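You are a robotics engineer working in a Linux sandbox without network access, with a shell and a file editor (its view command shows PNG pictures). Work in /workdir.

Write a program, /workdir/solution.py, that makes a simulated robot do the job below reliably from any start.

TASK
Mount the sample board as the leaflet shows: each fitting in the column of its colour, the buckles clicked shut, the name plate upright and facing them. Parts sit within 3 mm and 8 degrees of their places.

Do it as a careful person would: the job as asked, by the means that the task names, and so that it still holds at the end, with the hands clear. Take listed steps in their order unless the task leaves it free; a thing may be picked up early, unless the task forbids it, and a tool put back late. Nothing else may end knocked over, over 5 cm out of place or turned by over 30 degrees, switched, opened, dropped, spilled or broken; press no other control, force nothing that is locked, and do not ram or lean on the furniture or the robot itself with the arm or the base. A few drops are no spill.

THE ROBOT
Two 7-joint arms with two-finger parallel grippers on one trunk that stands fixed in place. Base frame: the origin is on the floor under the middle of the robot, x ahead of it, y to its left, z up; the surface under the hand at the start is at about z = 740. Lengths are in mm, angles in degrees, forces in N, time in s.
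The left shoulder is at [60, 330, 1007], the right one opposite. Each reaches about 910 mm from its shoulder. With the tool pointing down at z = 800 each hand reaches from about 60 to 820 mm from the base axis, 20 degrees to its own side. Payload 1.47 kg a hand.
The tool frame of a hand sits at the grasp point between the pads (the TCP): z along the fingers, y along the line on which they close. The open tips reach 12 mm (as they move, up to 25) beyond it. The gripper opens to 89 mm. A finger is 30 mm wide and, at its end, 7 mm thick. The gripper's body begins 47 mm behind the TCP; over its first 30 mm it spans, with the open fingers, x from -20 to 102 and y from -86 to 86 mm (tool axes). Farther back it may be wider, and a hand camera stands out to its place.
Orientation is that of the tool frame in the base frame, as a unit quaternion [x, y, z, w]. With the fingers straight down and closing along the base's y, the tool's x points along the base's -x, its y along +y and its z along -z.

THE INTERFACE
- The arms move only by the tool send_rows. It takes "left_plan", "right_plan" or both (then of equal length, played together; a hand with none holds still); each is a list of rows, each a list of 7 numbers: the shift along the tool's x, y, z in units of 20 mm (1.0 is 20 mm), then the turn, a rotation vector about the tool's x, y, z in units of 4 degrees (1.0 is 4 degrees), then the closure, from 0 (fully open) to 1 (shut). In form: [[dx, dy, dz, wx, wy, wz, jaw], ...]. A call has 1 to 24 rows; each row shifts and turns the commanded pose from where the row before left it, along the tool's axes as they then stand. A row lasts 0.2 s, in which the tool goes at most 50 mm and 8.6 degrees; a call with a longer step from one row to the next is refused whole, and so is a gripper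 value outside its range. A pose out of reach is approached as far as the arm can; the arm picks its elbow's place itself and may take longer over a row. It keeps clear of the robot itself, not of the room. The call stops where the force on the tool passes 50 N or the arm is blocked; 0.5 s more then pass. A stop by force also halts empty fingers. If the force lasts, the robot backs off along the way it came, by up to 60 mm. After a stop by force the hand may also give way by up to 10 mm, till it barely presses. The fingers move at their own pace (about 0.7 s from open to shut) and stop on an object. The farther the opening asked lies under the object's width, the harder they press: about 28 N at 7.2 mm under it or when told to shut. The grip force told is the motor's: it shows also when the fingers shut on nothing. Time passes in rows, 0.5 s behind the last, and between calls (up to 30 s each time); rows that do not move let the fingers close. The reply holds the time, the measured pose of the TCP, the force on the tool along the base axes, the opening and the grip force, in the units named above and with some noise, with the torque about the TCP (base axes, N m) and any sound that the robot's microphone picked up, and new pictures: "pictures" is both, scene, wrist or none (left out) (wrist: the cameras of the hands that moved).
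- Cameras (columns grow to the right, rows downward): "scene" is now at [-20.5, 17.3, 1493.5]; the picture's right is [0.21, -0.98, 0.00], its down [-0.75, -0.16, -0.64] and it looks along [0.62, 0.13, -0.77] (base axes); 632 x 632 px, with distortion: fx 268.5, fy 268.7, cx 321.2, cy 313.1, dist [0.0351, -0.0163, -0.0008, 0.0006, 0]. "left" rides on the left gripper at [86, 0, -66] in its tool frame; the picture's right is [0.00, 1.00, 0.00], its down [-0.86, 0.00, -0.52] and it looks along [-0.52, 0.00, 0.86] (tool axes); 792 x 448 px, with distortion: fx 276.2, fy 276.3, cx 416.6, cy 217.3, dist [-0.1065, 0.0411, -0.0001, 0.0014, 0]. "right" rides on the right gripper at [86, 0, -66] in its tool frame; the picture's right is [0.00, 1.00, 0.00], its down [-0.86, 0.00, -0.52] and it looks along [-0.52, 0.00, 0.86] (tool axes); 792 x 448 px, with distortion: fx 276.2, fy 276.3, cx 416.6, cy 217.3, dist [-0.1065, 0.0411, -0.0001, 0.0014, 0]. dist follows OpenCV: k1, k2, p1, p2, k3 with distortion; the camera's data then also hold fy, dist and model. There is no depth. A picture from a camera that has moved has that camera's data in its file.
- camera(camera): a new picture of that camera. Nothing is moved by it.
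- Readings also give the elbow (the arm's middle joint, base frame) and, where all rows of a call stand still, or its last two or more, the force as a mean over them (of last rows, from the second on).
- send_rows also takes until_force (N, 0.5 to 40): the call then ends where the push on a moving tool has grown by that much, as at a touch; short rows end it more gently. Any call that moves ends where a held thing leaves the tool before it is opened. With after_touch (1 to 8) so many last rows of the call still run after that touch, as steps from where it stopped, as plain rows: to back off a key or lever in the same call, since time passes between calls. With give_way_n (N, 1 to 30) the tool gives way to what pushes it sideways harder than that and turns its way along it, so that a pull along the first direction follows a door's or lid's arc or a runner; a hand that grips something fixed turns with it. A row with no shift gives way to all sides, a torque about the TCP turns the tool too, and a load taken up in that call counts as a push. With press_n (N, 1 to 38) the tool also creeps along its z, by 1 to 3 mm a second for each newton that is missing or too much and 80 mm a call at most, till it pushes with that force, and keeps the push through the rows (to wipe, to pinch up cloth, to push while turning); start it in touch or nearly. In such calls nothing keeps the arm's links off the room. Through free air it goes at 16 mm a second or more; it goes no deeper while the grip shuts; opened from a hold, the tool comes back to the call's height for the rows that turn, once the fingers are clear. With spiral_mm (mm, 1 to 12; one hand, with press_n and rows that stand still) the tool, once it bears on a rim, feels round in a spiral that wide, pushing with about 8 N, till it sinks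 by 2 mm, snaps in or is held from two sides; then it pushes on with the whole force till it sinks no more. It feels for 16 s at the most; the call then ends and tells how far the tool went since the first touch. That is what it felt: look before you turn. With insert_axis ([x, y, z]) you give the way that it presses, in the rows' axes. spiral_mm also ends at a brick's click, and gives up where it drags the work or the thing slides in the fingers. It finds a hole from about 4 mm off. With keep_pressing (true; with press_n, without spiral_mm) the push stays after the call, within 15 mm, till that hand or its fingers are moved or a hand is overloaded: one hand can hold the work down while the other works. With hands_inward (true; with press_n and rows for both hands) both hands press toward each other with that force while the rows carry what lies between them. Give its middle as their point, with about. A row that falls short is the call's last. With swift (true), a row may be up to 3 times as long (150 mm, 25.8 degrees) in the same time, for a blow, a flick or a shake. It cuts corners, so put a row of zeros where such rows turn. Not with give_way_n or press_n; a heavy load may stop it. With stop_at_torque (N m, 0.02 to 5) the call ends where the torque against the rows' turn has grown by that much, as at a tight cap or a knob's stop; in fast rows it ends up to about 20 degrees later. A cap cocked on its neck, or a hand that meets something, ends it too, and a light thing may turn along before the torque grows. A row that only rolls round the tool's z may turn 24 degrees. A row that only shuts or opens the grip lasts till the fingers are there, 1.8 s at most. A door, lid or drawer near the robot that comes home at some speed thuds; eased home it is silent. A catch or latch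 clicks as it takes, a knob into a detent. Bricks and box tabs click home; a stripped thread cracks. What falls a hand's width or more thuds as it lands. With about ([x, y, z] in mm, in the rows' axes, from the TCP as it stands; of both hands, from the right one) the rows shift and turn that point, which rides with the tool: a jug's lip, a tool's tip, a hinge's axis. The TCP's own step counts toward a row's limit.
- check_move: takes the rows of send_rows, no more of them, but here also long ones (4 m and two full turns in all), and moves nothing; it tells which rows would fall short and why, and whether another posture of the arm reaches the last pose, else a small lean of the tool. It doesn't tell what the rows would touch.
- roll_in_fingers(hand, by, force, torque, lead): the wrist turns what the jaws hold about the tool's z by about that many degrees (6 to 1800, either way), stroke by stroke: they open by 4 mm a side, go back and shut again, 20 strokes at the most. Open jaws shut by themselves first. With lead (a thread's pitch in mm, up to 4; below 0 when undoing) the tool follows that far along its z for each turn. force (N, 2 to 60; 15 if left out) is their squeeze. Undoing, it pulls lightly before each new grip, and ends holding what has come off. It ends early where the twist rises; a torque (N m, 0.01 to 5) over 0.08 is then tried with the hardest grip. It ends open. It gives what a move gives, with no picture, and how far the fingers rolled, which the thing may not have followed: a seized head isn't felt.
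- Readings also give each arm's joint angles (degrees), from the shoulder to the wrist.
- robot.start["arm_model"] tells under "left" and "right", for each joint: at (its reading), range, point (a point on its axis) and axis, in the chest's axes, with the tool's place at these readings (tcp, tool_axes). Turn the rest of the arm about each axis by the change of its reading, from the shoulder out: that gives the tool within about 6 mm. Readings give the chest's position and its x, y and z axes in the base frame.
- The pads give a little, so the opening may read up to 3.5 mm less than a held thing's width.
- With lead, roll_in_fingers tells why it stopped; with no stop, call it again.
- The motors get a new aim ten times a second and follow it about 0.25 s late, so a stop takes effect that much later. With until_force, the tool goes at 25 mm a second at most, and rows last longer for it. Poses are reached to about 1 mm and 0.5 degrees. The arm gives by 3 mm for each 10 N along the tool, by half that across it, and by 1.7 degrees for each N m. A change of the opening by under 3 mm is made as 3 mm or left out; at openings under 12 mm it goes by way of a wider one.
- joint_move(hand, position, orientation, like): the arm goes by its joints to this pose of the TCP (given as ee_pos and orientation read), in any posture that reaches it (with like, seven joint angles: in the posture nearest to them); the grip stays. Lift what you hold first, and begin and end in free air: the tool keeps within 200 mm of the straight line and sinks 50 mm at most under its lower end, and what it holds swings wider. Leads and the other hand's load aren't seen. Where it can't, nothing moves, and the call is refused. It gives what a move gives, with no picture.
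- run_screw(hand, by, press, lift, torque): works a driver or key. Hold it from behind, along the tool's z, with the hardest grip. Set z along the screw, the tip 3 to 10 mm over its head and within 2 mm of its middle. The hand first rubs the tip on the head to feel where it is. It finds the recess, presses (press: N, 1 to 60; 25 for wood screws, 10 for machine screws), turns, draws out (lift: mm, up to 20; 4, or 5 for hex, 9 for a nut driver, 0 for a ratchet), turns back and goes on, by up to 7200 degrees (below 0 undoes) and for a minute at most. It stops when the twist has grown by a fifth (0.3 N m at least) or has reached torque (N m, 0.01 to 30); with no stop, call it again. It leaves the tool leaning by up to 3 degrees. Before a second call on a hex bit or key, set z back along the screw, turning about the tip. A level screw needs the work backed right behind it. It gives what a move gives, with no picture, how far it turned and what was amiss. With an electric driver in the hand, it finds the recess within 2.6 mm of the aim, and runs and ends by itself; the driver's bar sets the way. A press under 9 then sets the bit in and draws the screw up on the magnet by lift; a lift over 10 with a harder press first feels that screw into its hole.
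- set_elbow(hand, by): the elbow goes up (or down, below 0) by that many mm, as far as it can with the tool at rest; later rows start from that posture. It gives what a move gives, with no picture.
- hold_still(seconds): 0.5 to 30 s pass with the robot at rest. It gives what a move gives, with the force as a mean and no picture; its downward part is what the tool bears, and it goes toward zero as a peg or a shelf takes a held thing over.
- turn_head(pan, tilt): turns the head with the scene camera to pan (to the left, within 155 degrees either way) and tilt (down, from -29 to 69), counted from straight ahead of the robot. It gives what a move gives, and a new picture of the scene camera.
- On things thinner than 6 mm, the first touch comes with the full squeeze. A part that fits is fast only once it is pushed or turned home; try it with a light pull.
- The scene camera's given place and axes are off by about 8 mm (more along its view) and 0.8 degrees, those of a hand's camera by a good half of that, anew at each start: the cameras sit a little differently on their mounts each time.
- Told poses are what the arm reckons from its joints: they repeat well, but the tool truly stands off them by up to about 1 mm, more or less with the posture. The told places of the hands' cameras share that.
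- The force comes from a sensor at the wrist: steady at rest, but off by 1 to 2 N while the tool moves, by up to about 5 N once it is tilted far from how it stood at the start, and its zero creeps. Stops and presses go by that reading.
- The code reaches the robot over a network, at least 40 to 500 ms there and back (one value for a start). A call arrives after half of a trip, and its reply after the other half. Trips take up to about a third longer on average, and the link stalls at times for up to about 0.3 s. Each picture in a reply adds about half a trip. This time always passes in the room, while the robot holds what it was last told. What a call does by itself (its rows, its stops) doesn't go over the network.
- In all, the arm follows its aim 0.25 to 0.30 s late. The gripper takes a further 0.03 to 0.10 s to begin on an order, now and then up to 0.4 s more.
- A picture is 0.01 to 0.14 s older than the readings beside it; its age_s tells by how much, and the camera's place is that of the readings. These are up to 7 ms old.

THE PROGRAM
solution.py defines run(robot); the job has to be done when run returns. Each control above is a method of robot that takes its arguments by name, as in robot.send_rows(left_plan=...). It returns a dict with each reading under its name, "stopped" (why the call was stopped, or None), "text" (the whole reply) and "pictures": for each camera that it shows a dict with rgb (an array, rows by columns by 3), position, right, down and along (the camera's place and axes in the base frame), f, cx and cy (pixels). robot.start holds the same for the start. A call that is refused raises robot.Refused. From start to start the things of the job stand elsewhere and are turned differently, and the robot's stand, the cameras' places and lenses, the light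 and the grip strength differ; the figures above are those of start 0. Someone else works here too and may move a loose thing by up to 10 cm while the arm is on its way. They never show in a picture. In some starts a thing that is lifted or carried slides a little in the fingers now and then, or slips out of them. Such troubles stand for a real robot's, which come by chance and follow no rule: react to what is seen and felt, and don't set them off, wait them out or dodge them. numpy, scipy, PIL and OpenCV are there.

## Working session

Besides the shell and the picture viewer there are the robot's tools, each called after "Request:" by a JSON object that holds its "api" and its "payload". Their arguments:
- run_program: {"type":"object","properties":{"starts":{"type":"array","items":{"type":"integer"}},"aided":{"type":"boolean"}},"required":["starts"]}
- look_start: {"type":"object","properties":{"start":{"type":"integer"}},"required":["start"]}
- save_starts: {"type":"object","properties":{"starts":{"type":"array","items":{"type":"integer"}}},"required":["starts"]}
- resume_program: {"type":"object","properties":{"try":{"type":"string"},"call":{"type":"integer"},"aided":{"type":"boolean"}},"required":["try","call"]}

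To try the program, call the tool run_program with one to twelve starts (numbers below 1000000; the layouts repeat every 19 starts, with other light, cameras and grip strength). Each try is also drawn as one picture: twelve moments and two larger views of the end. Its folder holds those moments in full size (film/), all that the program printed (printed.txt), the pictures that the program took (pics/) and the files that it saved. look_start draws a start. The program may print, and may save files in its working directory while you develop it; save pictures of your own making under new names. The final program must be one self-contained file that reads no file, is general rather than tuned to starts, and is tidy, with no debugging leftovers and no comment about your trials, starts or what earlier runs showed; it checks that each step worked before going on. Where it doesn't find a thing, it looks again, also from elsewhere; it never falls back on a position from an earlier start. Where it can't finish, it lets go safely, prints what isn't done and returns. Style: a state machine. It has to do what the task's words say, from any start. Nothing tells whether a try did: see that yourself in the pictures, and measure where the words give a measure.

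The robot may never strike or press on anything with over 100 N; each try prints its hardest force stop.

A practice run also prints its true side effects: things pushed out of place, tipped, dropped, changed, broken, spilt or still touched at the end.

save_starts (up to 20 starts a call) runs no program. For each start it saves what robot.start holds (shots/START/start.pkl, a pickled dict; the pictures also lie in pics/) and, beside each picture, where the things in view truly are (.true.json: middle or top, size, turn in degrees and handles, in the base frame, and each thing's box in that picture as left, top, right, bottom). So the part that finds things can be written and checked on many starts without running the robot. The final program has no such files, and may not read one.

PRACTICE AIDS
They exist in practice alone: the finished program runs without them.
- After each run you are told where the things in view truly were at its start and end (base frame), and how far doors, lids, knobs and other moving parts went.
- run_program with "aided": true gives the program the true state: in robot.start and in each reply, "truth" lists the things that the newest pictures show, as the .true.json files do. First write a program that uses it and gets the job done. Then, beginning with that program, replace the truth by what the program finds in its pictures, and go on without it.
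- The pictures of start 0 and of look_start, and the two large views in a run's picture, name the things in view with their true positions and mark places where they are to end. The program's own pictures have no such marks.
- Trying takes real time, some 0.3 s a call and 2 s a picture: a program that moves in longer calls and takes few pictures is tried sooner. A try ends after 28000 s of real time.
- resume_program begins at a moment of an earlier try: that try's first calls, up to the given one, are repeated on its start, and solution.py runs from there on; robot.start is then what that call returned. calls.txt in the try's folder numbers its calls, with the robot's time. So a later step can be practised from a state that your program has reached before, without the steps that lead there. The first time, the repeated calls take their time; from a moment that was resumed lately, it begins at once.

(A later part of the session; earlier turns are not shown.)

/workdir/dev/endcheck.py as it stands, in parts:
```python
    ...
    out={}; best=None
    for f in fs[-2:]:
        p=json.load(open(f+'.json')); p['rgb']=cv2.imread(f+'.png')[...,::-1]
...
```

View /workdir/v/a.png

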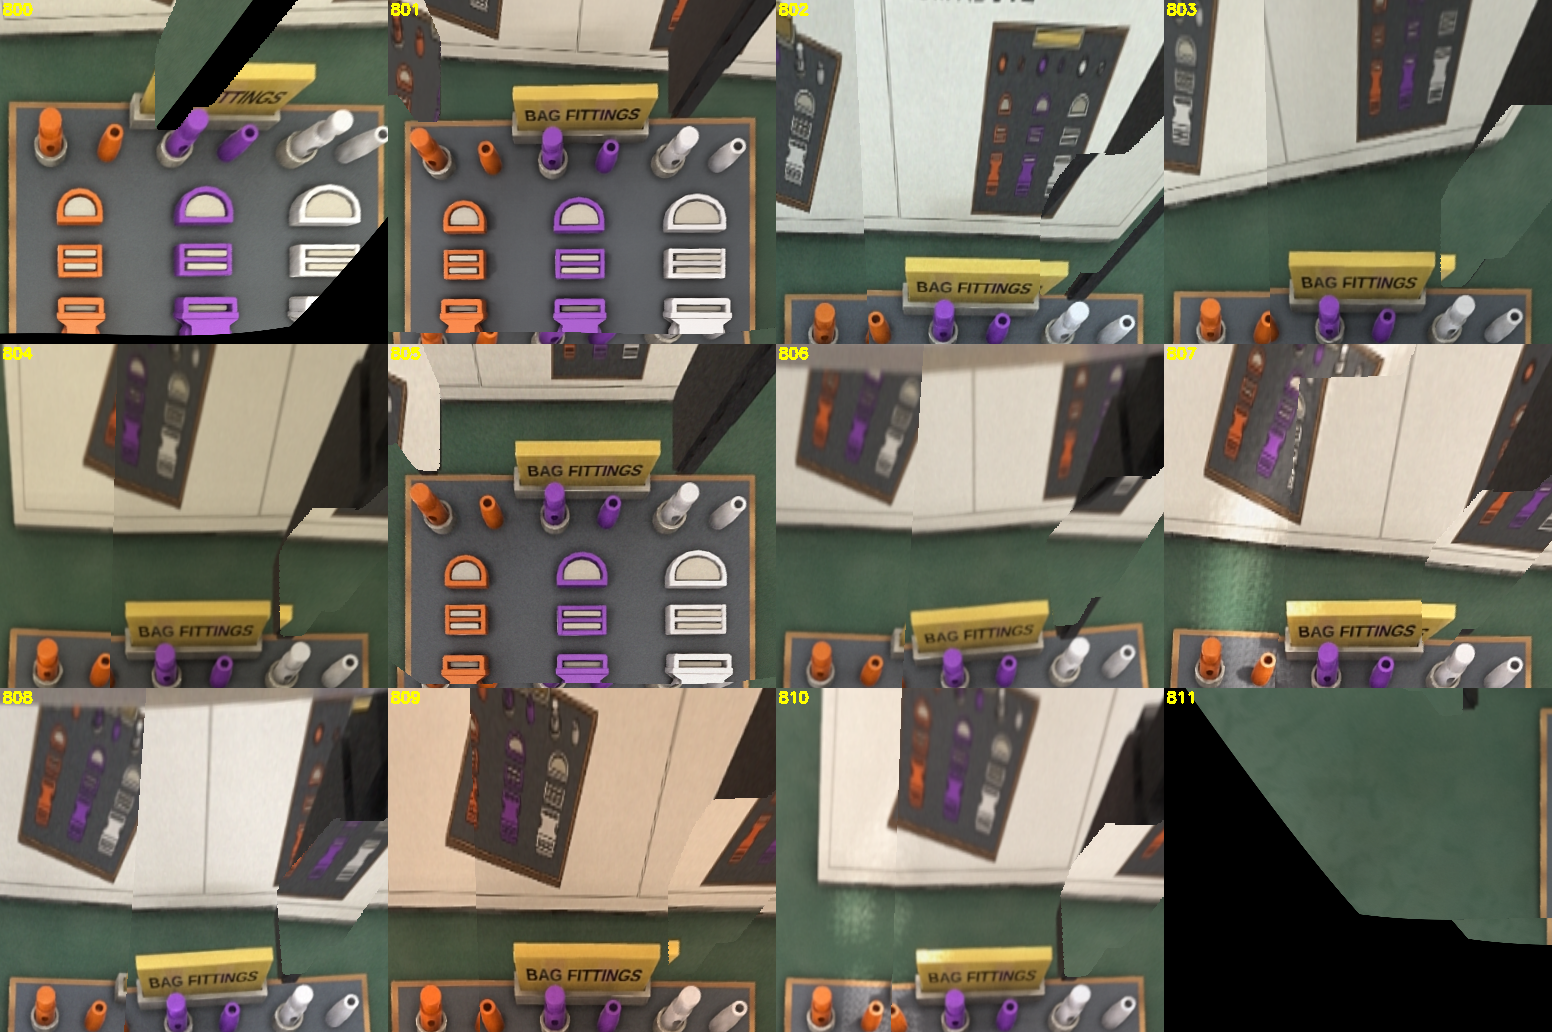

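```bash
cd /workdir && cat src/b_vision.py src/c_find.py
```

```text
# ---------------------------------------------------------------- pictures

MAT_COLOUR = np.array([73.0, 90.0, 73.0])
FEATURES = {'orange': (1, 0, -1), 'purple': (0.3, -1, 0.7), 'white': (0.4, 0, 0.4)}


def told_pose(picture):
    u, _, v = np.linalg.svd(np.column_stack([picture[k] for k in ('right', 'down', 'along')]))
    pose = frame(*picture['position'])
    pose[:3, :3] = u @ v
    return pose


class View:
    """One picture with its camera's pose and, for a hand's camera, the state of that hand."""

    def __init__(self, picture, pose, tool=None, opening=JAW_SPAN):
        self.rgb = np.asarray(picture['rgb'])[..., :3].astype(np.float32)
        self.size = np.array(self.rgb.shape[1::-1])
        self.focal = np.array([picture['f'], picture.get('fy', picture['f'])])
        self.centre = np.array([picture['cx'], picture['cy']])
        self.dist = np.array(picture.get('dist', np.zeros(5)), float)
        self.pose, self.tool, self.opening = pose, tool, opening
        self._classes = None

    def project(self, points):
        local = (np.asarray(points, float) - self.pose[:3, 3]) @ self.pose[:3, :3]
        depth = np.maximum(local[..., 2], 1.0)
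        x, y = local[..., 0] / depth, local[..., 1] / depth
        k1, k2, p1, p2, k3 = self.dist
        r = np.minimum(x * x + y * y, 4.0)
        gain = 1 + r * (k1 + r * (k2 + r * k3))
        bent = np.stack([x * gain + 2 * p1 * x * y + p2 * (r + 2 * x * x),
                         y * gain + p1 * (r + 2 * y * y) + 2 * p2 * x * y], -1)
        return np.clip(bent * self.focal + self.centre, -9999, 9999)

    def at_height(self, pixels, z):
        """Where the pixels' rays meet the level z."""
        matrix = np.diag([*self.focal, 1.0])
        matrix[:2, 2] = self.centre
        flat = cv2.undistortPointsIter(np.array(pixels, float).reshape(-1, 1, 2), matrix,
                                       self.dist, None, None, (3, 40, 1e-6))[:, 0]
        rays = np.c_[flat, np.ones(len(flat))] @ self.pose[:3, :3].T
        reach = (z - self.pose[2, 3]) / np.minimum(rays[:, 2], -0.02)
        return self.pose[:3, 3] + rays * reach[:, None]

    def lookup(self, image, points, outside=0):
        """The values of a picture-sized image at these points."""
        pixels = np.rint(self.project(points)).astype(int)
        inside = np.all((pixels >= 0) & (pixels < self.size), -1)
        pixels[~inside] = 0
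        values = image[pixels[..., 1], pixels[..., 0]]
        values[~inside] = outside
        return values

    def cover(self, bodies, grow=0):
        """The mask of some convex bodies, each given by its points."""
        mask = np.zeros(self.rgb.shape[:2], np.uint8)
        for points in bodies:
            hull = cv2.convexHull(np.rint(self.project(points) * 8).astype(np.int32))
            cv2.fillConvexPoly(mask, hull, 1, shift=3)
        return grown(mask, grow)

    def hand_mask(self, grow):
        if self.tool is None:
            return self.cover([])
        boxes = [box[:4] + (max(box[4], -75), box[5])
                 for box in finger_boxes(self.opening) + BODY_BOXES[:1]]
        return self.cover([apply(self.tool, list(itertools.product(b[:2], b[2:4], b[4:])))
                           for b in boxes], grow)

    def shows(self, points, margin=3):
        """Whether all the points are in the picture and clear of the hand."""
        free = ~self.hand_mask(margin)
        free[:margin], free[-margin:] = False, False
        return self.lookup(free, points, False).all()

    @property
    def classes(self):
        """Masks by colour, balanced on the green mat. Yellow counts as orange. Strong light pales
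        the colours, up to a glare that may be any of them."""
        if self._classes is None:
            raw = balanced = cv2.GaussianBlur(self.rgb, (0, 0), 0.8) + 1
            r, g, b = cv2.split(raw)
            green = (g * g > 1.24 * r * b) & (r < 1.55 * b) & (b < 1.55 * r) & (g > 40)  # in any cast
            if green.mean() > 0.02:
                balanced = raw * np.float32(MAT_COLOUR / np.median(raw[green], 0))
            r, g, b = cv2.split(balanced)
            low, high = balanced.min(2), balanced.max(2)

            def pale(more, less, by):
                lead = np.minimum(*(image[..., more] - image[..., less] for image in (raw, balanced)))
                return (raw.max(2) > 190) & (lead > by)

            pale_orange = pale(0, 2, 26) & (g < 1.1 * r) & (g > b)
            self._classes = {
                'mat': (g > 1.1 * r) & (g > 1.1 * b) & (g > 25) & ((g < 170) | green),
                'field': (b > 1.02 * r) & (b > 0.98 * g) & (high < 1.35 * low) & (g > 45) & (g < 175),
                'orange': (r > 1.55 * b) & (r - b > 35) & (g < 1.15 * r) | pale_orange,
                'purple': (b > 1.35 * g) & (r > 1.1 * g) & (b - g > 22) | pale(2, 1, 18) & pale(0, 1, 12),
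                'white': (low > 115) & (high < 1.16 * low) | (raw.min(2) > 215) & ~pale_orange,
                'glare': raw.min(2) > 205}
        return self._classes


def grown(mask, pixels):
    disc = cv2.getStructuringElement(cv2.MORPH_ELLIPSE, (2 * pixels + 1,) * 2)
    return cv2.dilate(mask.astype(np.uint8), disc) > 0


def opened(mask, size):
    """The mask without what is thinner than size."""
    return cv2.morphologyEx(mask.astype(np.uint8), cv2.MORPH_OPEN, np.ones((size, size), np.uint8)) > 0


def resolution(view, point):
    """Pixels to the millimetre at a point."""
    return view.focal[0] / norm(np.asarray(point) - view.pose[:3, 3], axis=-1)


def paint(view, shape, pose, box, fine=3):
    """Draws a shape into a box (left, top, right, bottom) of the view. The channels tell how
    much of each pixel is top, wall and inside, and which way the wall faces."""
    eye = (view.pose[:3, 3] - pose[:3, 3]) @ pose[:3, :3]
    sight = eye - shape.centres
    front = np.flatnonzero(np.einsum('ij,ij->i', sight, shape.normals) > 0)
    nearness = np.where(shape.caps, -np.einsum('ij,ij->i', sight, shape.normals),
                        -norm(sight, axis=1))
    order = np.lexsort((nearness[front], shape.caps[front],
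                        -norm(eye - shape.group_centres[front], axis=1)))
    normals = shape.normals @ pose[:3, :3].T
    across = np.cross(pose[:3, :3] @ eye, (0, 0, 1))
    up = np.clip(normals[:, 2], 0, 1)
    outer = ~shape.inner
    colours = np.c_[up * outer, (1 - up) * outer, shape.inner,
                    0.5 + 0.5 * outer * (normals @ across) / (norm(across) + 1e-9)] * 254
    pixels = view.project(apply(pose, shape.points)) - box[:2]
    pixels = np.rint(((pixels + 0.5) * fine - 0.5) * 16).astype(np.int32)
    width, height = box[2] - box[0], box[3] - box[1]
    canvas = np.zeros((height * fine, width * fine, 4), np.uint8)
    canvas[..., 3] = 127
    colours = colours.tolist()
    for i in front[order]:
        cv2.fillPoly(canvas, [pixels[loop] for loop in shape.loops[i]], colours[i], shift=4)
    canvas = cv2.resize(canvas, (width, height), interpolation=cv2.INTER_AREA)
    return (canvas.astype(np.float32) - np.float32([0, 0, 0, 127])) / 254


def unscreened(view, things, point, box):
    """How much of each pixel in a box is free of those things (shape, pose) that stand before a point."""
    free = np.ones((box[3] - box[1], box[2] - box[0]), np.float32)
    for shape, pose, *_ in things:
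        local = apply(inv(pose), [point, view.pose[:3, 3]])
        beyond, eye_beyond = np.hstack([local - shape.high, shape.low - local])
        if beyond.max() > 2 and eye_beyond[np.argmax(beyond)] < 0:
            free *= 1 - paint(view, shape, pose, box, 2)[..., :3].sum(2)
    return free


def box_around(view, points, margin):
    pixels = view.project(points)
    low = np.clip(np.floor(pixels.min(0)) - margin, 0, view.size - 2)
    high = np.clip(np.ceil(pixels.max(0)) + margin + 1, low + 2, view.size)
    return np.r_[low, high].astype(int)


def crop(image, box):
    return image[box[1]:box[3], box[0]:box[2]]


def shaded(layers, colour):
    """A likely look of painted layers: a bright top, dimmer walls and a dark inside."""
    return layers[..., :3] @ np.float32((1, 0.25, 0) if colour == 'white' else (1, 0.55, 0.2))


def feature(view, colour, box):
    return crop(view.rgb, box) @ np.float32(FEATURES[colour])


def regress(design, target, weight):
    """The weighted least-squares factors of the design's columns."""
    weighted = design * weight[:, None]
    gram = (weighted.T @ design).astype(float)
    return np.linalg.solve(gram + 1e-2 * np.eye(len(gram)), weighted.T @ target)


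class Patch:
    """The piece of a view round a shape, with the layers of the known things (shape, pose) near it."""

    def __init__(self, view, shape, pose, backdrop):
        self.view, self.shape = view, shape
        self.box = box_around(view, apply(pose, shape.points), 8)
        self.image = crop(view.rgb, self.box).reshape(-1, 3)
        self.free = unscreened(view, backdrop, apply(pose, shape.middle), self.box)[..., None]
        behind = crop(view.hand_mask(0), self.box).astype(np.float32)[..., None]
        for thing in backdrop:
            layers = paint(view, *thing, self.box, 2)[..., :3]
            behind = np.dstack([behind * (1 - layers.sum(2, keepdims=True)), layers])
        rows, columns = np.indices(behind.shape[:2], np.float32) / max(behind.shape[:2])
        self.behind = np.dstack([behind[..., behind.any((0, 1))], np.ones_like(rows), rows, columns])

    def basis(self, pose, blur):
        layers = paint(self.view, self.shape, pose, self.box) * self.free
        solid = layers[..., :3].sum(2)
        ground = np.dstack([self.behind, cv2.GaussianBlur(solid, (0, 0), 3)]) * (1 - solid[..., None])
        stack = cv2.GaussianBlur(np.dstack([layers, ground]), (0, 0), blur)
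        return stack.reshape(len(self.image), -1), solid

    def compare(self, pose, blur):
        """Colours the layers so that they match the picture. Returns the share of the picture's
        contrast that the shape explains."""
        self.design, solid = self.basis(pose, blur)
        near = grown(solid > 0.5, 5).ravel().astype(np.float32)
        miss = norm(self.image - self.design @ regress(self.design, self.image, near), axis=1)
        scale = max(2.5 * np.median(miss[near > 0]), 25.0) if near.any() else 25.0
        self.weight = near / (1 + (miss / scale) ** 2).astype(np.float32)
        self.colours = regress(self.design, self.image, self.weight)
        self.rest = self.image - self.design @ self.colours
        behind = self.behind.reshape(len(self.image), -1)
        without = self.image - behind @ regress(behind, self.image, self.weight)
        return 1 - (self.weight @ (self.rest ** 2).sum(1) + 1) / (self.weight @ (without ** 2).sum(1) + 1)

    def equations(self, pose, steps, blur):
        """The normal equations for how much of each step would better the match."""
        self.compare(pose, blur)
        slopes = np.stack([(self.basis(nudged(pose, s), blur)[0] - self.basis(nudged(pose, -s), blur)[0])
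                           @ self.colours / 2 for s in steps], -1)
        for k in range(len(steps)):
            slopes[..., k] -= self.design @ regress(self.design, slopes[..., k], self.weight)
        return np.einsum('p,pck,pcl->kl', self.weight, slopes, np.dstack([slopes, self.rest]), optimize=True)


def fit_shape(views, shape, pose, freedoms, backdrop=(), rounds=5):
    """Moves a shape along the twists in freedoms till its shaded drawings match the pictures.
    Returns the pose and the share of the pictures' contrast that the shape explains."""
    def pixel_step(twist):
        moved = [views[0].project(apply(nudged(pose, twist * k), shape.points[::3])) for k in (0, 0.01)]
        return 0.007 / (norm(moved[1] - moved[0], axis=1).max() + 1e-4)

    patches = [Patch(view, shape, pose, backdrop) for view in views]
    steps = np.array([twist * pixel_step(twist) for twist in np.array(freedoms, float)])
    for turn in range(rounds):
        system = sum(patch.equations(pose, steps, 1.3 if turn < 2 else 0.9) for patch in patches)
        gram, pull = system[:, :-1], system[:, -1]
        amounts = np.linalg.solve(gram + np.eye(len(steps)) * (1e-3 * np.trace(gram) + 1), pull)
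        pose = nudged(pose, np.clip(amounts, -3, 3) @ steps)
    return pose, np.mean([patch.compare(pose, 0.9) for patch in patches])


ON_A_LEVEL = [(1, 0, 0, 0, 0, 0), (0, 1, 0, 0, 0, 0), (0, 0, 0, 0, 0, 1)]


# ---------------------------------------------------------------- finding the board

def board_drawing(yaw, scale):
    """The board from above in rough colours, rows along x and columns along y, and its mask."""
    half = int(norm(BOARD_HALF) * scale) + 8
    canvas = np.zeros((2 * half + 1, 2 * half + 1, 3), np.float32) + np.float32(MAT_COLOUR)
    paints = {'white': (215, 215, 215), 'purple': (150, 85, 180), 'orange': (205, 115, 60)}
    layers = [(BOARD_OUTLINE, (170, 125, 85)), (FIELD_OUTLINE, (100, 103, 112))]
    layers += [(label_outline(colour), paints[colour]) for colour in COLUMNS]
    layers += [(outline, (180, 178, 170)) for outline, _, _ in holder_outlines()]
    for outline, colour in layers:
        pixels = outline @ frame(yaw=yaw)[:2, :2].T * scale + half
        cv2.fillPoly(canvas, [np.rint(pixels[:, ::-1] * 8).astype(np.int32)], colour, shift=3)
    edge = int(np.max(np.abs(frame(yaw=yaw)[:2, :2]) @ BOARD_HALF) * scale) + 5
    return canvas[half - edge:half + edge + 1, half - edge:half + edge + 1]


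def contrasts(rgb):
    """Colour differences and brightness, without their slow changes."""
    r, g, b = cv2.split(np.log(rgb + 20))
    image = cv2.GaussianBlur(np.dstack([2 * (r - g), 2 * (b - g), 0.5 * g]), (0, 0), 1.0)
    return image - cv2.GaussianBlur(image, (0, 0), 8)


def spot_board(view, z, centre, reach, yaws, scale=0.4):
    """The board's rough pose within reach of centre, and how well it matches."""
    steps = np.arange(-reach - 210, reach + 210, 1 / scale)
    x, y = np.meshgrid(steps + centre[0], steps + centre[1], indexing='ij')
    pixels = view.project(np.dstack([x, y, np.full_like(x, z)])).astype(np.float32)
    plan = cv2.remap(cv2.GaussianBlur(view.rgb, (0, 0), 0.8), pixels, None, cv2.INTER_LINEAR)
    seen = cv2.remap((~view.hand_mask(12)).astype(np.uint8), pixels, None, cv2.INTER_NEAREST) > 0
    plan[~seen] = MAT_COLOUR
    plan = contrasts(plan) * ~grown(~seen, 2)[..., None]
    plan += np.random.default_rng(0).normal(0, 0.01, plan.shape).astype(np.float32)
    best = (None, 0.0)
    for yaw in yaws:
        drawing = contrasts(board_drawing(yaw, scale))
        _, score, _, corner = cv2.minMaxLoc(cv2.matchTemplate(plan, drawing, cv2.TM_CCORR_NORMED))
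        if score > best[1]:
            row, column = corner[1] + len(drawing) // 2, corner[0] + len(drawing) // 2
            best = (frame(x[row, column], y[row, column], z, yaw), score)
    return best


def edge_samples(outline, z, outward, channel, spacing):
    """Rows of point, normal from bright to dark, and the channel that shows the edge."""
    rows = []
    for a, b in zip(outline, np.roll(outline, -1, 0)):
        length = norm(b - a)
        count = max(1, int(length / spacing))
        normal = outward * np.array([b[1] - a[1], a[0] - b[0]]) / length
        rows += [(*(a + (b - a) * (i + 0.5) / count), z, *normal, 0, channel) for i in range(count)]
    return rows


def board_edges():
    rows = edge_samples(FIELD_OUTLINE, 0, -1, 1, 6)
    for colour in COLUMNS:
        rows += edge_samples(label_outline(colour), 0, 1, 2, 5)
    for outline, holes, height in holder_outlines():
        if height < 10:
            rows += edge_samples(outline, height, 1, 0, 4)
            for hole in holes:
                rows += edge_samples(hole, height, -1, 0, 4)
    rows = np.array(rows)
    return rows[:, :3], rows[:, 3:6], rows[:, 6].astype(int)


BOARD_EDGES = board_edges()


def find_edges(view, channels, points, normals, kinds, reach, swell):
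    """The nearest strong edge across each sample: its pixel, its normal and whether there is one."""
    pixels = view.project(points)
    along = view.project(points + np.cross((0, 0, 0.1), normals)) - pixels
    across = along[:, ::-1] * (1, -1) / (norm(along, axis=1)[:, None] + 1e-9)
    across *= np.sign(((view.project(points + 0.1 * normals) - pixels) * across).sum(1))[:, None]
    pixels += across * swell[kinds, None]
    offsets = np.arange(-reach - 1.5, reach + 1.51, 0.25)
    line = pixels[:, None] + across[:, None] * offsets[:, None]
    layer = np.broadcast_to(kinds[:, None], line.shape[:2])
    profile = map_coordinates(channels, [layer, line[..., 1], line[..., 0]], order=1, mode='nearest')
    fall = -4 * gaussian_filter1d(profile, 2, axis=1, order=1, mode='nearest')
    peak = np.argmax(fall[:, 6:-6], 1) + 6
    a, b, c = (fall[np.arange(len(peak)), peak + k] for k in (-1, 0, 1))
    offset = offsets[peak] + 0.25 * np.clip(0.5 * (a - c) / (a - 2 * b + c - 1e-9), -1, 1)
    return pixels + across * offset[:, None], across, (b > 5) & (b >= a) & (b >= c)


def fit_board(view, board, hidden, reaches, doubt):
    """The board's pose as this view has it, and the share of its visible edges that agree.
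    doubt: how far (mm, degrees) the camera may stand off its pose. The unknowns are the camera's
    twist and, for each channel, by how many pixels bright things look swollen."""
    points, normals, kinds = BOARD_EDGES
    free = ~hidden
    free[:4], free[-4:], free[:, :25], free[:, -25:] = False, False, False, False
    shown = view.lookup(free, apply(board, points), False)
    if shown.sum() < 40:
        return board, 0.0
    points, normals = apply(board, points[shown]), normals[shown] @ board[:3, :3].T
    kinds = kinds[shown]
    rgb = view.rgb
    channels = np.stack([rgb.mean(2), rgb[..., 0] - rgb[..., 2], 2 * rgb.max(2) - rgb.min(2)])
    start, unknowns = view.pose, np.zeros(9)
    prior = 1 / np.repeat((*doubt, 0.7), 3) ** 2

    def misses(trial):
        view.pose = start @ from_twist(trial[:6])
        return ((view.project(points) - found) * across).sum(1) + trial[6:][kinds]

    for reach in reaches:
        view.pose = start @ from_twist(unknowns[:6])
        found, across, good = find_edges(view, channels, points, normals, kinds, reach, unknowns[6:])
        slopes = np.stack([(misses(unknowns + step) - misses(unknowns)) * 1e3
                           for step in np.eye(9) * 1e-3], 1)
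        scale = max(0.3, reach / 6)
        for _ in range(4):
            miss = misses(unknowns)
            weight = good * 0.1 / (scale ** 2 + miss ** 2)
            unknowns = unknowns - np.linalg.solve(slopes.T @ (slopes * weight[:, None]) + np.diag(prior),
                                                  slopes.T @ (weight * miss) + prior * unknowns)
    share = np.mean(good & (np.abs(misses(unknowns)) < 0.6))
    corrected, view.pose = view.pose, start
    return start @ inv(corrected) @ board, share


def first_fit(view, board):
    """Like fit_board, for a camera that may stand well off its pose, most of all along its view."""
    fits = []
    for nearer in (0, 8, -8, 16, -16, 24, -24):
        yaws = heading(board) + np.arange(-4, 5, 2)
        rough, _ = spot_board(view, board[2, 3] + nearer, board[:2, 3], 40, yaws, 0.7)
        fits.append(fit_board(view, rough, view.hand_mask(25), (14, 10, 7, 4, 2.5, 1.5), (15, 1.0)))
        if fits[-1][1] > 0.7:
            break
    return max(fits, key=lambda fit: fit[1])


def solve_camera(sightings, camera, board):
    """The camera's pose on the tool and the board's pose, from first guesses of both and several
    (tool's pose, board in the camera's frame). The board is level and keeps its height."""
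    def unpack(x):
        return camera @ from_twist(x[:6]), nudged(board, np.array([x[6], x[7], 0, 0, 0, x[8]]))

    def misses(x):
        mount, at = unpack(x)
        noise = np.repeat((0.4, 0.08), 3)
        rows = [to_twist(inv(tool @ mount) @ at @ inv(seen)) / noise for tool, seen in sightings]
        return np.concatenate(rows + [x[:6] / np.repeat((10.0, 1.0), 3)])

    result = least_squares(misses, np.zeros(9), loss='soft_l1')
    note('camera', result.x, np.sqrt(np.mean(result.fun ** 2)), len(sightings))
    return unpack(result.x)


# ---------------------------------------------------------------- finding the parts

class Blob:
    """A patch of one colour in a view."""

    def __init__(self, view, colour, labels, index, stats):
        left, top, width, height, self.area = stats
        self.view, self.colour = view, colour
        self.box = np.r_[np.maximum((left - 13, top - 13), 0),
                         np.minimum((left + width + 13, top + height + 13), view.size)]
        self.mask = crop(labels, self.box) == index
        self.centre = np.array([left + (width - 1) / 2, top + (height - 1) / 2])
        self.span = np.hypot(width, height)
        self.rim = grown(self.mask, 6) & ~grown(self.mask, 3)
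        self._image = None

    @property
    def image(self):
        """The patch's colour feature with everything else around it levelled out."""
        if self._image is None:
            image = feature(self.view, self.colour, self.box)
            level = np.median(image[self.rim])
            self._image = np.float32(grown(self.mask, 3) * np.maximum(image - level, 0))
        return self._image

    def match(self, shape, pose, slack=5):
        """How well the shape matches, and its pose after the best shift of up to slack pixels."""
        box = self.box + (slack, slack, -slack, -slack)
        drawing = shaded(paint(self.view, shape, pose, box, 2), self.colour)
        drawing = cv2.GaussianBlur(drawing, (0, 0), 1.0)
        if drawing.std() < 1e-3:
            return 0.0, pose
        _, score, _, corner = cv2.minMaxLoc(
            cv2.matchTemplate(self.image, drawing, cv2.TM_CCOEFF_NORMED))
        middle = apply(pose, shape.middle)
        moved = self.view.at_height(self.view.project(middle) + corner - slack, middle[2])[0]
        return score, shifted(pose, moved - middle)


def find_blobs(view, ignore):
    """Whole patches in the parts' colours that lie on the mat or the board."""
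    classes, blobs = view.classes, []
    hand = view.hand_mask(4)
    ground = classes['mat'] | classes['field'] | ignore
    for colour in FEATURES:
        mask = cv2.morphologyEx((classes[colour] & ~ignore).astype(np.uint8), cv2.MORPH_CLOSE,
                                np.ones((3, 3), np.uint8))
        count, labels, stats, _ = cv2.connectedComponentsWithStats(mask)
        for index in range(1, count):
            left, top, width, height, area = stats[index]
            if area < 30 or max(width, height) > 330 or min(left, top) < 2 \
                    or np.any(np.array([left + width, top + height]) > view.size - 2):
                continue
            blob = Blob(view, colour, labels, index, stats[index])
            if not crop(hand, blob.box)[blob.mask].any() \
                    and crop(ground, blob.box)[blob.rim].mean() > 0.55:
                blobs.append(blob)
    return blobs


def identify(blob, options, level):
    """The best (score, pose) for each of the options (shape, rest, yaws) that could be the blob."""
    view, results = blob.view, []
    for shape, rest, yaws in options:
        middle = apply(rest, shape.middle)
        spot = view.at_height(blob.centre, level + middle[2])[0]
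        trials = []
        for yaw in yaws:
            pose = frame(spot[0], spot[1], level, yaw) @ shifted(rest, (-middle[0], -middle[1], 0))
            span = norm(np.ptp(view.project(apply(pose, shape.points)), axis=0))
            if 0.6 * span - 3 < blob.span < 1.25 * span + 3:
                trials.append(blob.match(shape, pose))
        results.append(max(trials, key=lambda trial: trial[0], default=(0.0, None)))
    return results


def drawn(view, things, colours):
    """The mask of where those of the things (shape, pose, colour) show that have these colours.
    Later things hide earlier ones; a print passes for any colour."""
    mask = np.zeros(view.rgb.shape[:2], bool)
    for shape, pose, colour in things:
        box = box_around(view, apply(pose, shape.points), 1)
        covered = paint(view, shape, pose, box, 1)[..., :3].sum(2) > 0.5
        crop(mask, box)[covered] = colour in (*colours, 'print')
    return mask


def evidence(view, colour, scenery, spot):
    """How much each pixel speaks for the top, the wall and the inside of a thing of this colour
    near spot that is not in the known scenery."""
    classes = view.classes
    top = wall = np.where(classes[colour], 1.0, np.where(classes['glare'], -0.2, -1.0))
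    if colour == 'white':
        grey = ~(classes['mat'] | grown(classes['orange'] | classes['purple'], 1))
        field = grown(drawn(view, scenery, ['field']), 2)
        wall = np.where(classes['white'], 0.8, np.where(field, -0.15, 0.6))
        wall = np.where(grey, wall, -1.0)
    weights = np.dstack([top, wall, 0.4 * wall]).astype(np.float32)
    known = grown(drawn(view, scenery, [colour]), 2)
    weights[known] = np.minimum(weights[known], 0)
    weights[view.hand_mask(3)] = 0
    box = box_around(view, around(spot, 80), 20)
    near = crop(weights, box)
    np.maximum(near, near * unscreened(view, scenery, spot, box)[..., None], out=near)
    return weights


def support(views, weights, shape, pose):
    """How many square millimetres of the pictures' evidence speak for a shape in this pose."""
    total = 0.0
    for view, weight in zip(views, weights):
        box = box_around(view, apply(pose, shape.points), 2)
        total += ((paint(view, shape, pose, box, 2)[..., :3] * crop(weight, box)).sum()
                  / resolution(view, pose[:3, 3]) ** 2)
    return total / len(views)


def guess_poses(views, weights, shape, turns, spot, level):
    """For each of the turns, the support and the pose at the place near spot that has the most."""
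    steps = np.arange(-30, 30.1, 1.5)
    places = np.stack(np.meshgrid(spot[0] + steps, spot[1] + steps, level + np.arange(3, 60, 1.5)), -1)
    places = places.reshape(-1, 3)
    centre = np.array([spot[0], spot[1], level + 12])
    boxes = [box_around(view, around(centre, 80), 20) for view in views]
    pixels = [view.project(places) - view.project(centre) for view in views]
    guesses = []
    for turn in turns:
        pose = shifted(turn, centre - apply(turn, shape.middle))
        points = apply(pose, shape.points)
        lift = places[:, 2] - centre[2] + points[:, 2].min() - level
        total = np.where(lift < -1.5, -np.inf, -0.5 * lift)
        for view, weight, box, offsets in zip(views, weights, boxes, pixels):
            own = box_around(view, points, 1)
            own = np.r_[np.maximum(own[:2], box[:2]), np.minimum(own[2:], box[2:])]
            layers = np.ascontiguousarray(paint(view, shape, pose, own, 2)[..., :3])
            scores = cv2.matchTemplate(crop(weight, box), layers, cv2.TM_CCORR)
            corners = np.rint(offsets + own[:2] - box[:2]).astype(int)
            column, row = np.clip(corners, 0, np.array(scores.shape[::-1]) - 1).T
            total += scores[row, column] / resolution(view, centre) ** 2 / len(views)
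        best = np.argmax(total)
        guesses.append((total[best], shifted(pose, places[best] - centre)))
    return sorted(guesses, key=lambda guess: -guess[0])
```

```bash
cd /workdir && sed -i 's/for f in fs\[-2:\]:/for f in fs[-5:-3]:/' dev/endcheck.py && python dev/endcheck.py 053
```

```text
800 {'white': (-0.7, 0.4, -0.2, 1.0), 'purple': (-1.1, -0.5, 0.0, 1.0), 'orange': (-1.2, 0.0, -0.0, 1.0)}
801 {'white': (-0.9, -0.1, -0.1, 1.0), 'purple': (-1.3, 0.4, 0.1, 0.9), 'orange': (-1.4, -0.2, 0.1, 1.0)}
802 {'white': (-1.1, -0.5, -0.0, 1.0), 'purple': (-1.0, 0.8, 0.1, 1.0), 'orange': (-1.3, 0.2, -0.4, 0.9)}
803 {'white': (-1.3, -0.5, 0.4, 1.0), 'purple': (-0.9, 1.1, 0.1, 1.0), 'orange': (-1.2, 0.3, -0.0, 1.0)}
804 {'white': (-0.8, -0.4, 0.1, 1.0), 'purple': (-1.5, -0.6, -0.1, 0.9), 'orange': (-1.8, -0.1, 0.2, 0.9)}
805 {'white': (-0.8, -0.3, -0.1, 1.0), 'purple': (-1.0, 0.4, 0.0, 1.0), 'orange': (-1.5, -0.0, 0.5, 0.9)}
806 {'white': (-1.0, -0.6, 0.6, 1.0), 'purple': (-0.9, 0.8, -0.2, 1.0), 'orange': (-0.7, 0.9, 0.1, 1.0)}
807 {'white': (-0.6, -0.5, 0.3, 1.0), 'purple': (-1.0, 0.1, 0.1, 1.0), 'orange': (-1.2, 0.2, 0.8, 0.9)}
808 {'white': (-1.0, -0.4, -0.4, 1.0), 'purple': (-1.0, -0.4, 0.4, 1.0), 'orange': (-1.3, -0.3, -0.4, 0.9)}
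809 {'white': (-1.4, 1.6, -1.0, 0.9), 'purple': (-1.0, 0.3, -0.6, 1.0), 'orange': (-1.2, 1.1, 1.0, 0.9)}
810 {'white': (-0.8, -0.8, -0.1, 1.0), 'purple': (-0.9, 0.7, -0.0, 1.0), 'orange': (-1.5, 0.6, 0.9, 0.9)}
811 {'white': (-1.2, -1.2, -0.6, 1.0), 'purple': (-1.2, -2.9, 0.4, 0.9), 'orange': (-1.5, 0.4, -0.8, 0.9)}
```

View /workdir/v/a.png

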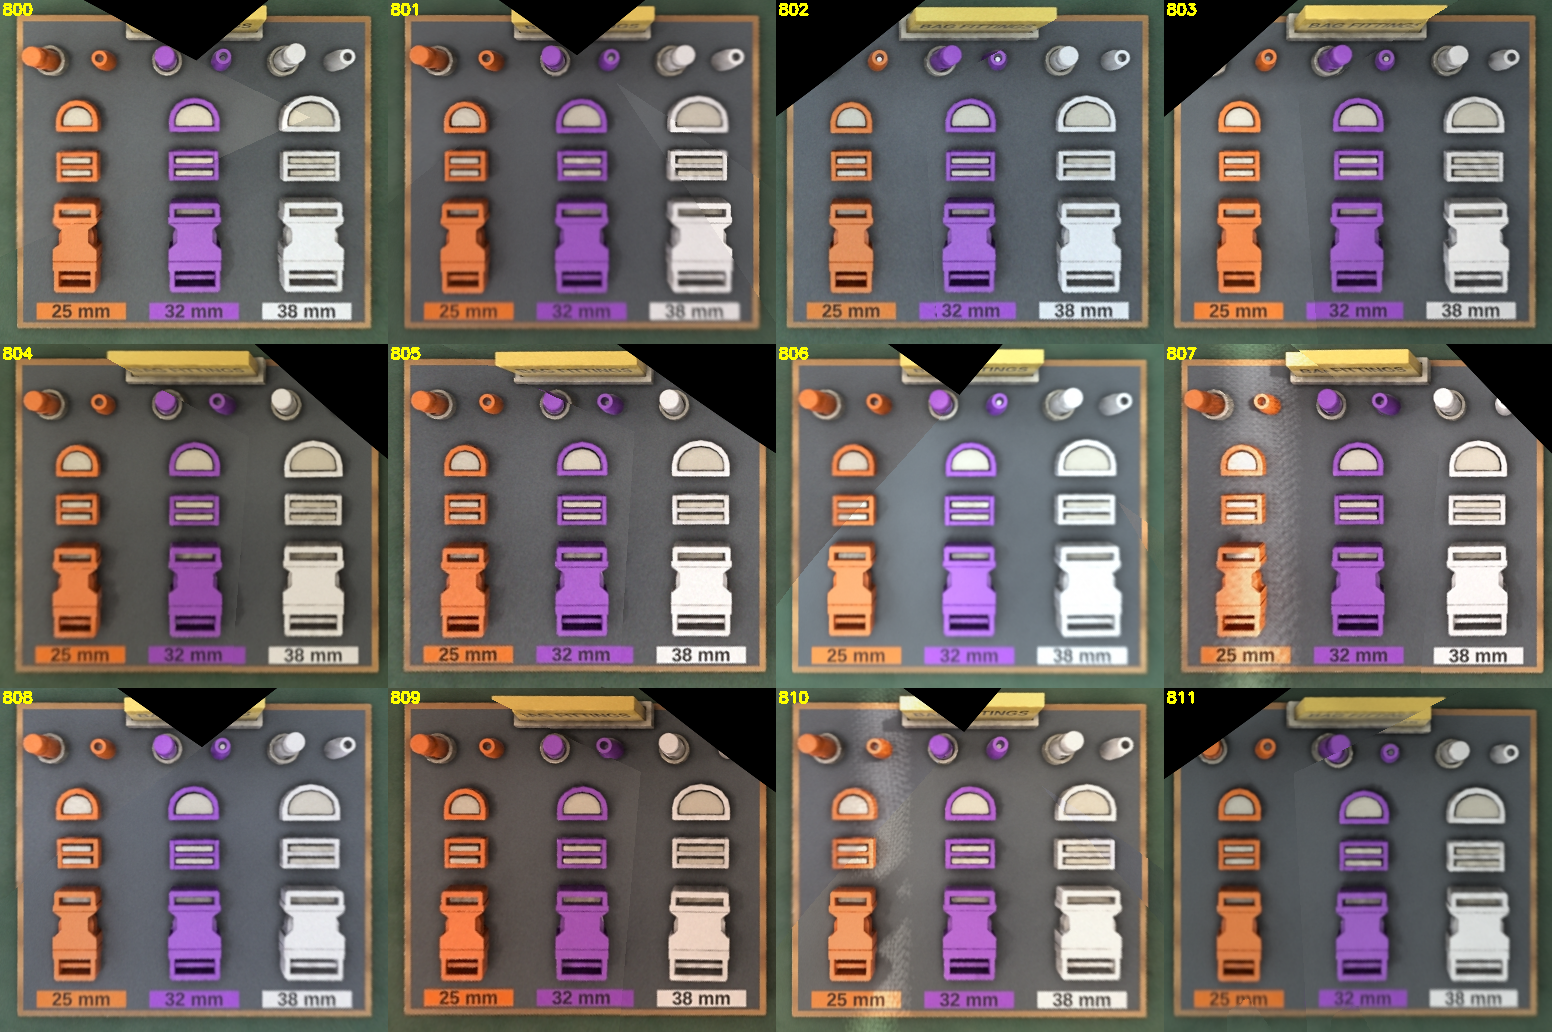

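```bash
cd /workdir && sed -n 40,331p src/a_shapes.py
```

```text
    return np.r_[pose[:3, 3], Rotation.from_matrix(pose[:3, :3]).as_rotvec(degrees=True)]


def nudged(pose, twist):
    """The pose shifted along, and turned about, the base axes at its own origin."""
    out = pose.copy()
    out[:3, :3] = from_twist(twist)[:3, :3] @ pose[:3, :3]
    out[:3, 3] += twist[:3]
    return out


def shifted(pose, shift):
    out = pose.copy()
    out[:3, 3] += shift
    return out


def raised(pose, height):
    return shifted(pose, (0.0, 0.0, height))


def difference(pose, origin):
    """The twist that nudges origin to pose."""
    turn = Rotation.from_matrix(pose[:3, :3] @ origin[:3, :3].T)
    return np.r_[pose[:3, 3] - origin[:3, 3], turn.as_rotvec(degrees=True)]


def apply(pose, points):
    return np.asarray(points, float) @ pose[:3, :3].T + pose[:3, 3]


def heading(pose):
    return np.degrees(np.arctan2(pose[1, 0], pose[0, 0]))


def wrap(angle):
    return (angle + 180.0) % 360.0 - 180.0


def turned_like(pose, other):
    """The pose or its half turn, whichever heads more like the other."""
    return pose if abs(wrap(heading(pose) - heading(other))) <= 90 else pose @ frame(yaw=180)


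# ---------------------------------------------------------------- shapes

def rectangle(x0, x1, y0, y1):
    return np.array([(x0, y0), (x1, y0), (x1, y1), (x0, y1)], float)


def circle(radius, x=0.0, y=0.0, count=20):
    angles = np.arange(count) * 2 * np.pi / count
    return np.c_[x + radius * np.cos(angles), y + radius * np.sin(angles)]


def around(point, radius=18.0):
    """Four points round a point, on its level."""
    return point + np.c_[circle(radius, count=4), np.zeros(4)]


def dee(back, straight, front, half_width):
    """A D's outline: flat at x = back, with straight sides up to x = straight."""
    angles = np.radians(np.linspace(-90, 90, 15))
    bow = np.c_[straight + (front - straight) * np.cos(angles), half_width * np.sin(angles)]
    return np.vstack([[(back, -half_width)], bow, [(back, half_width)]])


def mirrored(half):
    """A whole outline from its half on the +y side, given from +x to -x."""
    half = np.array(half, float)
    return np.vstack([half, half[::-1] * (1, -1)])


class Shape:
    """Flat faces in groups. Painting goes from the far group to the near one,
    and within a group from the walls to the caps."""

    def __init__(self):
        self.points = np.zeros((0, 3))
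        self.loops, self.normals, self.centres = [], [], []
        self.groups, self.caps, self.inner = [], [], []

    def _ring(self, outline, z):
        first = len(self.points)
        self.points = np.vstack([self.points, np.c_[outline, np.broadcast_to(z, len(outline))]])
        return np.arange(first, len(self.points))

    def _face(self, loops, normal, group, cap, inner=False):
        self.loops.append(loops)
        self.normals.append(np.array(normal) / norm(normal))
        self.centres.append(self.points[loops[0]].mean(0))
        self.groups.append(group)
        self.caps.append(cap)
        self.inner.append(inner)

    def _walls(self, low, high, group, inner):
        for i in range(len(low)):
            quad = np.array([low[i - 1], low[i], high[i], high[i - 1]])
            a, b, c, d = self.points[quad]
            self._face([quad], np.cross(c - a, d - b) * (-1 if inner else 1), group, False, inner)

    def tube(self, levels, holes=(), group=0):
        """A body through anticlockwise outlines at rising heights, with holes right through it."""
        rings = [self._ring(outline, z) for z, outline in levels]
        for low, high in zip(rings, rings[1:]):
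            self._walls(low, high, group, False)
        bottom, top = [rings[0]], [rings[-1]]
        for hole in holes:
            bottom.append(self._ring(hole, levels[0][0]))
            top.append(self._ring(hole, levels[-1][0]))
            self._walls(bottom[-1], top[-1], group, True)
        self._face(bottom, (0, 0, -1), group, True)
        self._face(top, (0, 0, 1), group, True)
        return self

    def prism(self, outline, z0, z1, holes=(), group=0):
        return self.tube([(z0, outline), (z1, outline)], holes, group)

    def opening(self, points, normal, group=0):
        """A dark opening in a wall."""
        self._face([self._ring(points[:, :2], points[:, 2])], normal, group, True, True)
        return self

    def done(self):
        self.normals, self.centres = np.array(self.normals), np.array(self.centres)
        self.groups, self.caps, self.inner = map(np.array, (self.groups, self.caps, self.inner))
        self.group_centres = np.array([self.centres[self.groups == g].mean(0) for g in self.groups])
        self.low, self.high = self.points.min(0), self.points.max(0)
        self.middle = (self.low + self.high) / 2
        return self

    def above(self, z):
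        """What shows of the shape when it stands z deep in a socket."""
        shape = copy.copy(self)
        shape.points = np.maximum(self.points, (-np.inf, -np.inf, z))
        return shape


PLATE_HEIGHT, LETTERING_Z = 32.0, 20.5
LOCK_HOLE_Z = 15.2


def plate_shape(_):
    return Shape().prism(rectangle(-5, 5, -50, 50), 0, PLATE_HEIGHT).done()


def lock_shape(_):
    shape = Shape()
    for group, (radius, z0, z1) in enumerate(((8.0, 0, 21), (5.3, 21, 25), (7.3, 25, 30))):
        shape.prism(circle(radius), z0, z1, group=group)
    y, z = circle(2.6, 0, LOCK_HOLE_Z, 12).T
    for side in (1, -1):
        shape.opening(np.c_[side * np.sqrt(64 - y ** 2), y, z], (side, 0, 0))
    return shape.done()


def cord_end_shape(_):
    profile = ((0, 7.5), (5, 7.9), (12, 7.3), (19, 6.0))
    shape = Shape().tube([(z, circle(radius)) for z, radius in profile], [circle(3.2)])
    return shape.opening(np.c_[circle(5.0), np.full(20, -0.01)], (0, 0, -1)).done()


def ring_depth(strap):
    return 18.5 + strap * 0.285


def ring_shape(strap):
    back, front = -ring_depth(strap) / 2, ring_depth(strap) / 2
    hole = dee(back + 4.5, back + 9.5, front - 4.5, strap / 2)
    return Shape().prism(dee(back, back + 9.5, front, strap / 2 + 4.5), 0, 8, [hole]).done()


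def slider_shape(strap):
    half = strap / 2
    slots = [rectangle(-8, -2, -half, half), rectangle(2, 8, -half, half)]
    return Shape().prism(rectangle(-12, 12, -half - 4, half + 4), 0, 8, slots).done()


def housing_shape(strap):
    half, wide = strap / 2, strap / 2 + 5
    outline = mirrored([(23, wide - 1), (12, wide - 1), (12, wide), (7, wide), (2, wide - 7),
                        (-8, wide - 7), (-13.5, wide), (-23, wide)])
    shape = Shape().prism(outline, 0, 12, [rectangle(12, 18, -half, half)])
    y, z = rectangle(2 - wide, wide - 2, 2, 10).T
    return shape.opening(np.c_[np.full(4, -23.0), y, z], (-1, 0, 0)).done()


def plug_shape(strap):
    half, wide = strap / 2, strap / 2 + 5
    outline = mirrored([(-2, wide), (-9.3, wide), (-9.3, wide - 1), (-26, wide - 1)])
    shape = Shape().prism(outline, 0, 12, [rectangle(-21, -9.3, -half, half)])
    shape.prism(rectangle(-17, -13.3, -half, half), 3, 9)
    prong = np.array([(-2, -7.3), (26, -7.3), (26, -6), (19, -3.3), (-2, -3.3)]) + (0, wide)
    middle = mirrored([(24, 0.7), (20, 2), (-2, 2)])
    for outline in (prong, prong[::-1] * (1, -1), middle):
        shape.prism(outline, 2.5, 9.5, group=1)
    return shape.done()


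# ---------------------------------------------------------------- the board and its parts

TABLE_Z = 740.0
BOARD_THICKNESS = 16.0
BOARD_HALF = np.array([131.0, 149.0])
FIELD_HALF = np.array([126.5, 144.1])
COLUMNS = {'white': (38.0, -95.0), 'purple': (32.0, 0.0), 'orange': (25.0, 95.0)}  # strap, y
SHAPES = {'name plate': plate_shape, 'barrel lock': lock_shape, 'cord end': cord_end_shape,
          'strap ring': ring_shape, 'strap slider': slider_shape,
          'buckle housing': housing_shape, 'buckle prong': plug_shape}  # in the leaflet's order
HOLDER_HEIGHT = {'name plate': 8.3, 'barrel lock': 7.0, 'cord end': 13.0, 'strap ring': 6.0,
                 'strap slider': 8.0, 'buckle housing': 8.0, 'buckle prong': 10.0}
BOSS_X = 39.4


def place_on_board(kind, colour):
    """Where a part belongs, in the board's frame."""
    if kind == 'name plate':
        return frame(120.5)
    strap, y = COLUMNS[colour]
    x, aside = {'barrel lock': (92.5, 22), 'cord end': (92.5, -22),
                'strap ring': (BOSS_X - 5.45 + ring_depth(strap) / 2, 0), 'strap slider': (6.5, 0),
                'buckle housing': (-44.5, 0), 'buckle prong': (-65.5, 0)}[kind]
    return frame(x, y + aside)


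def label_outline(colour):
    y = COLUMNS[colour][1]
    return rectangle(-124.1, -110.0, y - 37.6, y + 37.6)


def holder_outlines():
    """Outline, holes and height of each holder on the board."""
    holders = [(rectangle(110.5, 130.5, -55, 55), [rectangle(114.8, 126.2, -50.8, 50.8)], 8.3)]
    for strap, y in COLUMNS.values():
        half = strap / 2 - 1.05
        for x in (-29.5, 1.5, 11.5):
            holders.append((rectangle(x - 2.15, x + 2.15, y - half, y + half), [], 8.0))
        front = BOSS_X + ring_depth(strap) - 10.9
        holders.append((dee(BOSS_X, BOSS_X + 3.9, front, half) + (0, y), [], 6.0))
        holders.append((circle(12, 92.5, y + 22), [circle(8.6, 92.5, y + 22)], 7.0))
        holders.append((circle(2.6, 92.5, y - 22, 8), [], 12.5))
    return holders


def holders_shape():
    shape = Shape()
    for outline, holes, height in holder_outlines():
        shape.prism(outline, 0, height, holes)
    return shape.done()


def slab(outline, z0, z1):
    """A flat body, its sides cut into short pieces so that they can bend with a lens."""
    pieces = np.linspace(outline, np.roll(outline, -1, 0), 10, endpoint=False, axis=1)
    return Shape().prism(pieces.reshape(-1, 2), z0, z1).done()


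HOLDERS = holders_shape()
BOARD_OUTLINE = rectangle(*np.outer(BOARD_HALF, (-1, 1)).ravel())
FIELD_OUTLINE = rectangle(*np.outer(FIELD_HALF, (-1, 1)).ravel())
BOARD_PIECES = ([(slab(BOARD_OUTLINE, -BOARD_THICKNESS, 0), 'orange')]
                + [(slab(FIELD_OUTLINE, -0.1, 0), 'field')]
                + [(slab(label_outline(colour), 0, 0.1), colour) for colour in COLUMNS]
                + [(HOLDERS, 'white')])  # from the bottom up, with the colours they pass for


# ---------------------------------------------------------------- the gripper

JAW_SPAN = 88.8
CAMERA_AT = (86.0, 0.0, -66.0)


def tip_depth(opening):
    """How far the finger tips reach beyond the TCP."""
    return np.interp(opening, [0, 8, 22, 36, 49, 62, 76, 89],
                     [24.3, 25.1, 25.3, 24.6, 22.9, 20.7, 17.2, 12.4])


def finger_boxes(opening):
    """The fingers as boxes (x0, x1, y0, y1, z0, z1) in the tool frame."""
    tip, pad = tip_depth(opening), opening / 2
    knuckle = np.interp(opening, [8, 27, 53, 89], [57, 65, 75, 87])
    one = [(pad, pad + 7, tip - 10, tip), (pad, pad + 13, tip - 36, tip - 10),
           (pad, pad + 24, tip - 48, tip - 36), (pad, (pad + 24 + knuckle) / 2, tip - 56, tip - 48),
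           (pad, knuckle, -100, tip - 56)]
    return [(-15, 15, min(s * y0, s * y1), max(s * y0, s * y1), z0, z1)
            for y0, y1, z0, z1 in one for s in (1, -1)]


BODY_BOXES = [(-24, 32, -54, 54, -75, -47), (-40, 40, -54, 54, -330, -62),
              (30, 113, -16, 16, -110, -60), (-58, -30, -30, 30, -125, -78)]
BODY_CORNERS = np.vstack([list(itertools.product(b[:2], b[2:4], b[4:])) for b in BODY_BOXES])
```

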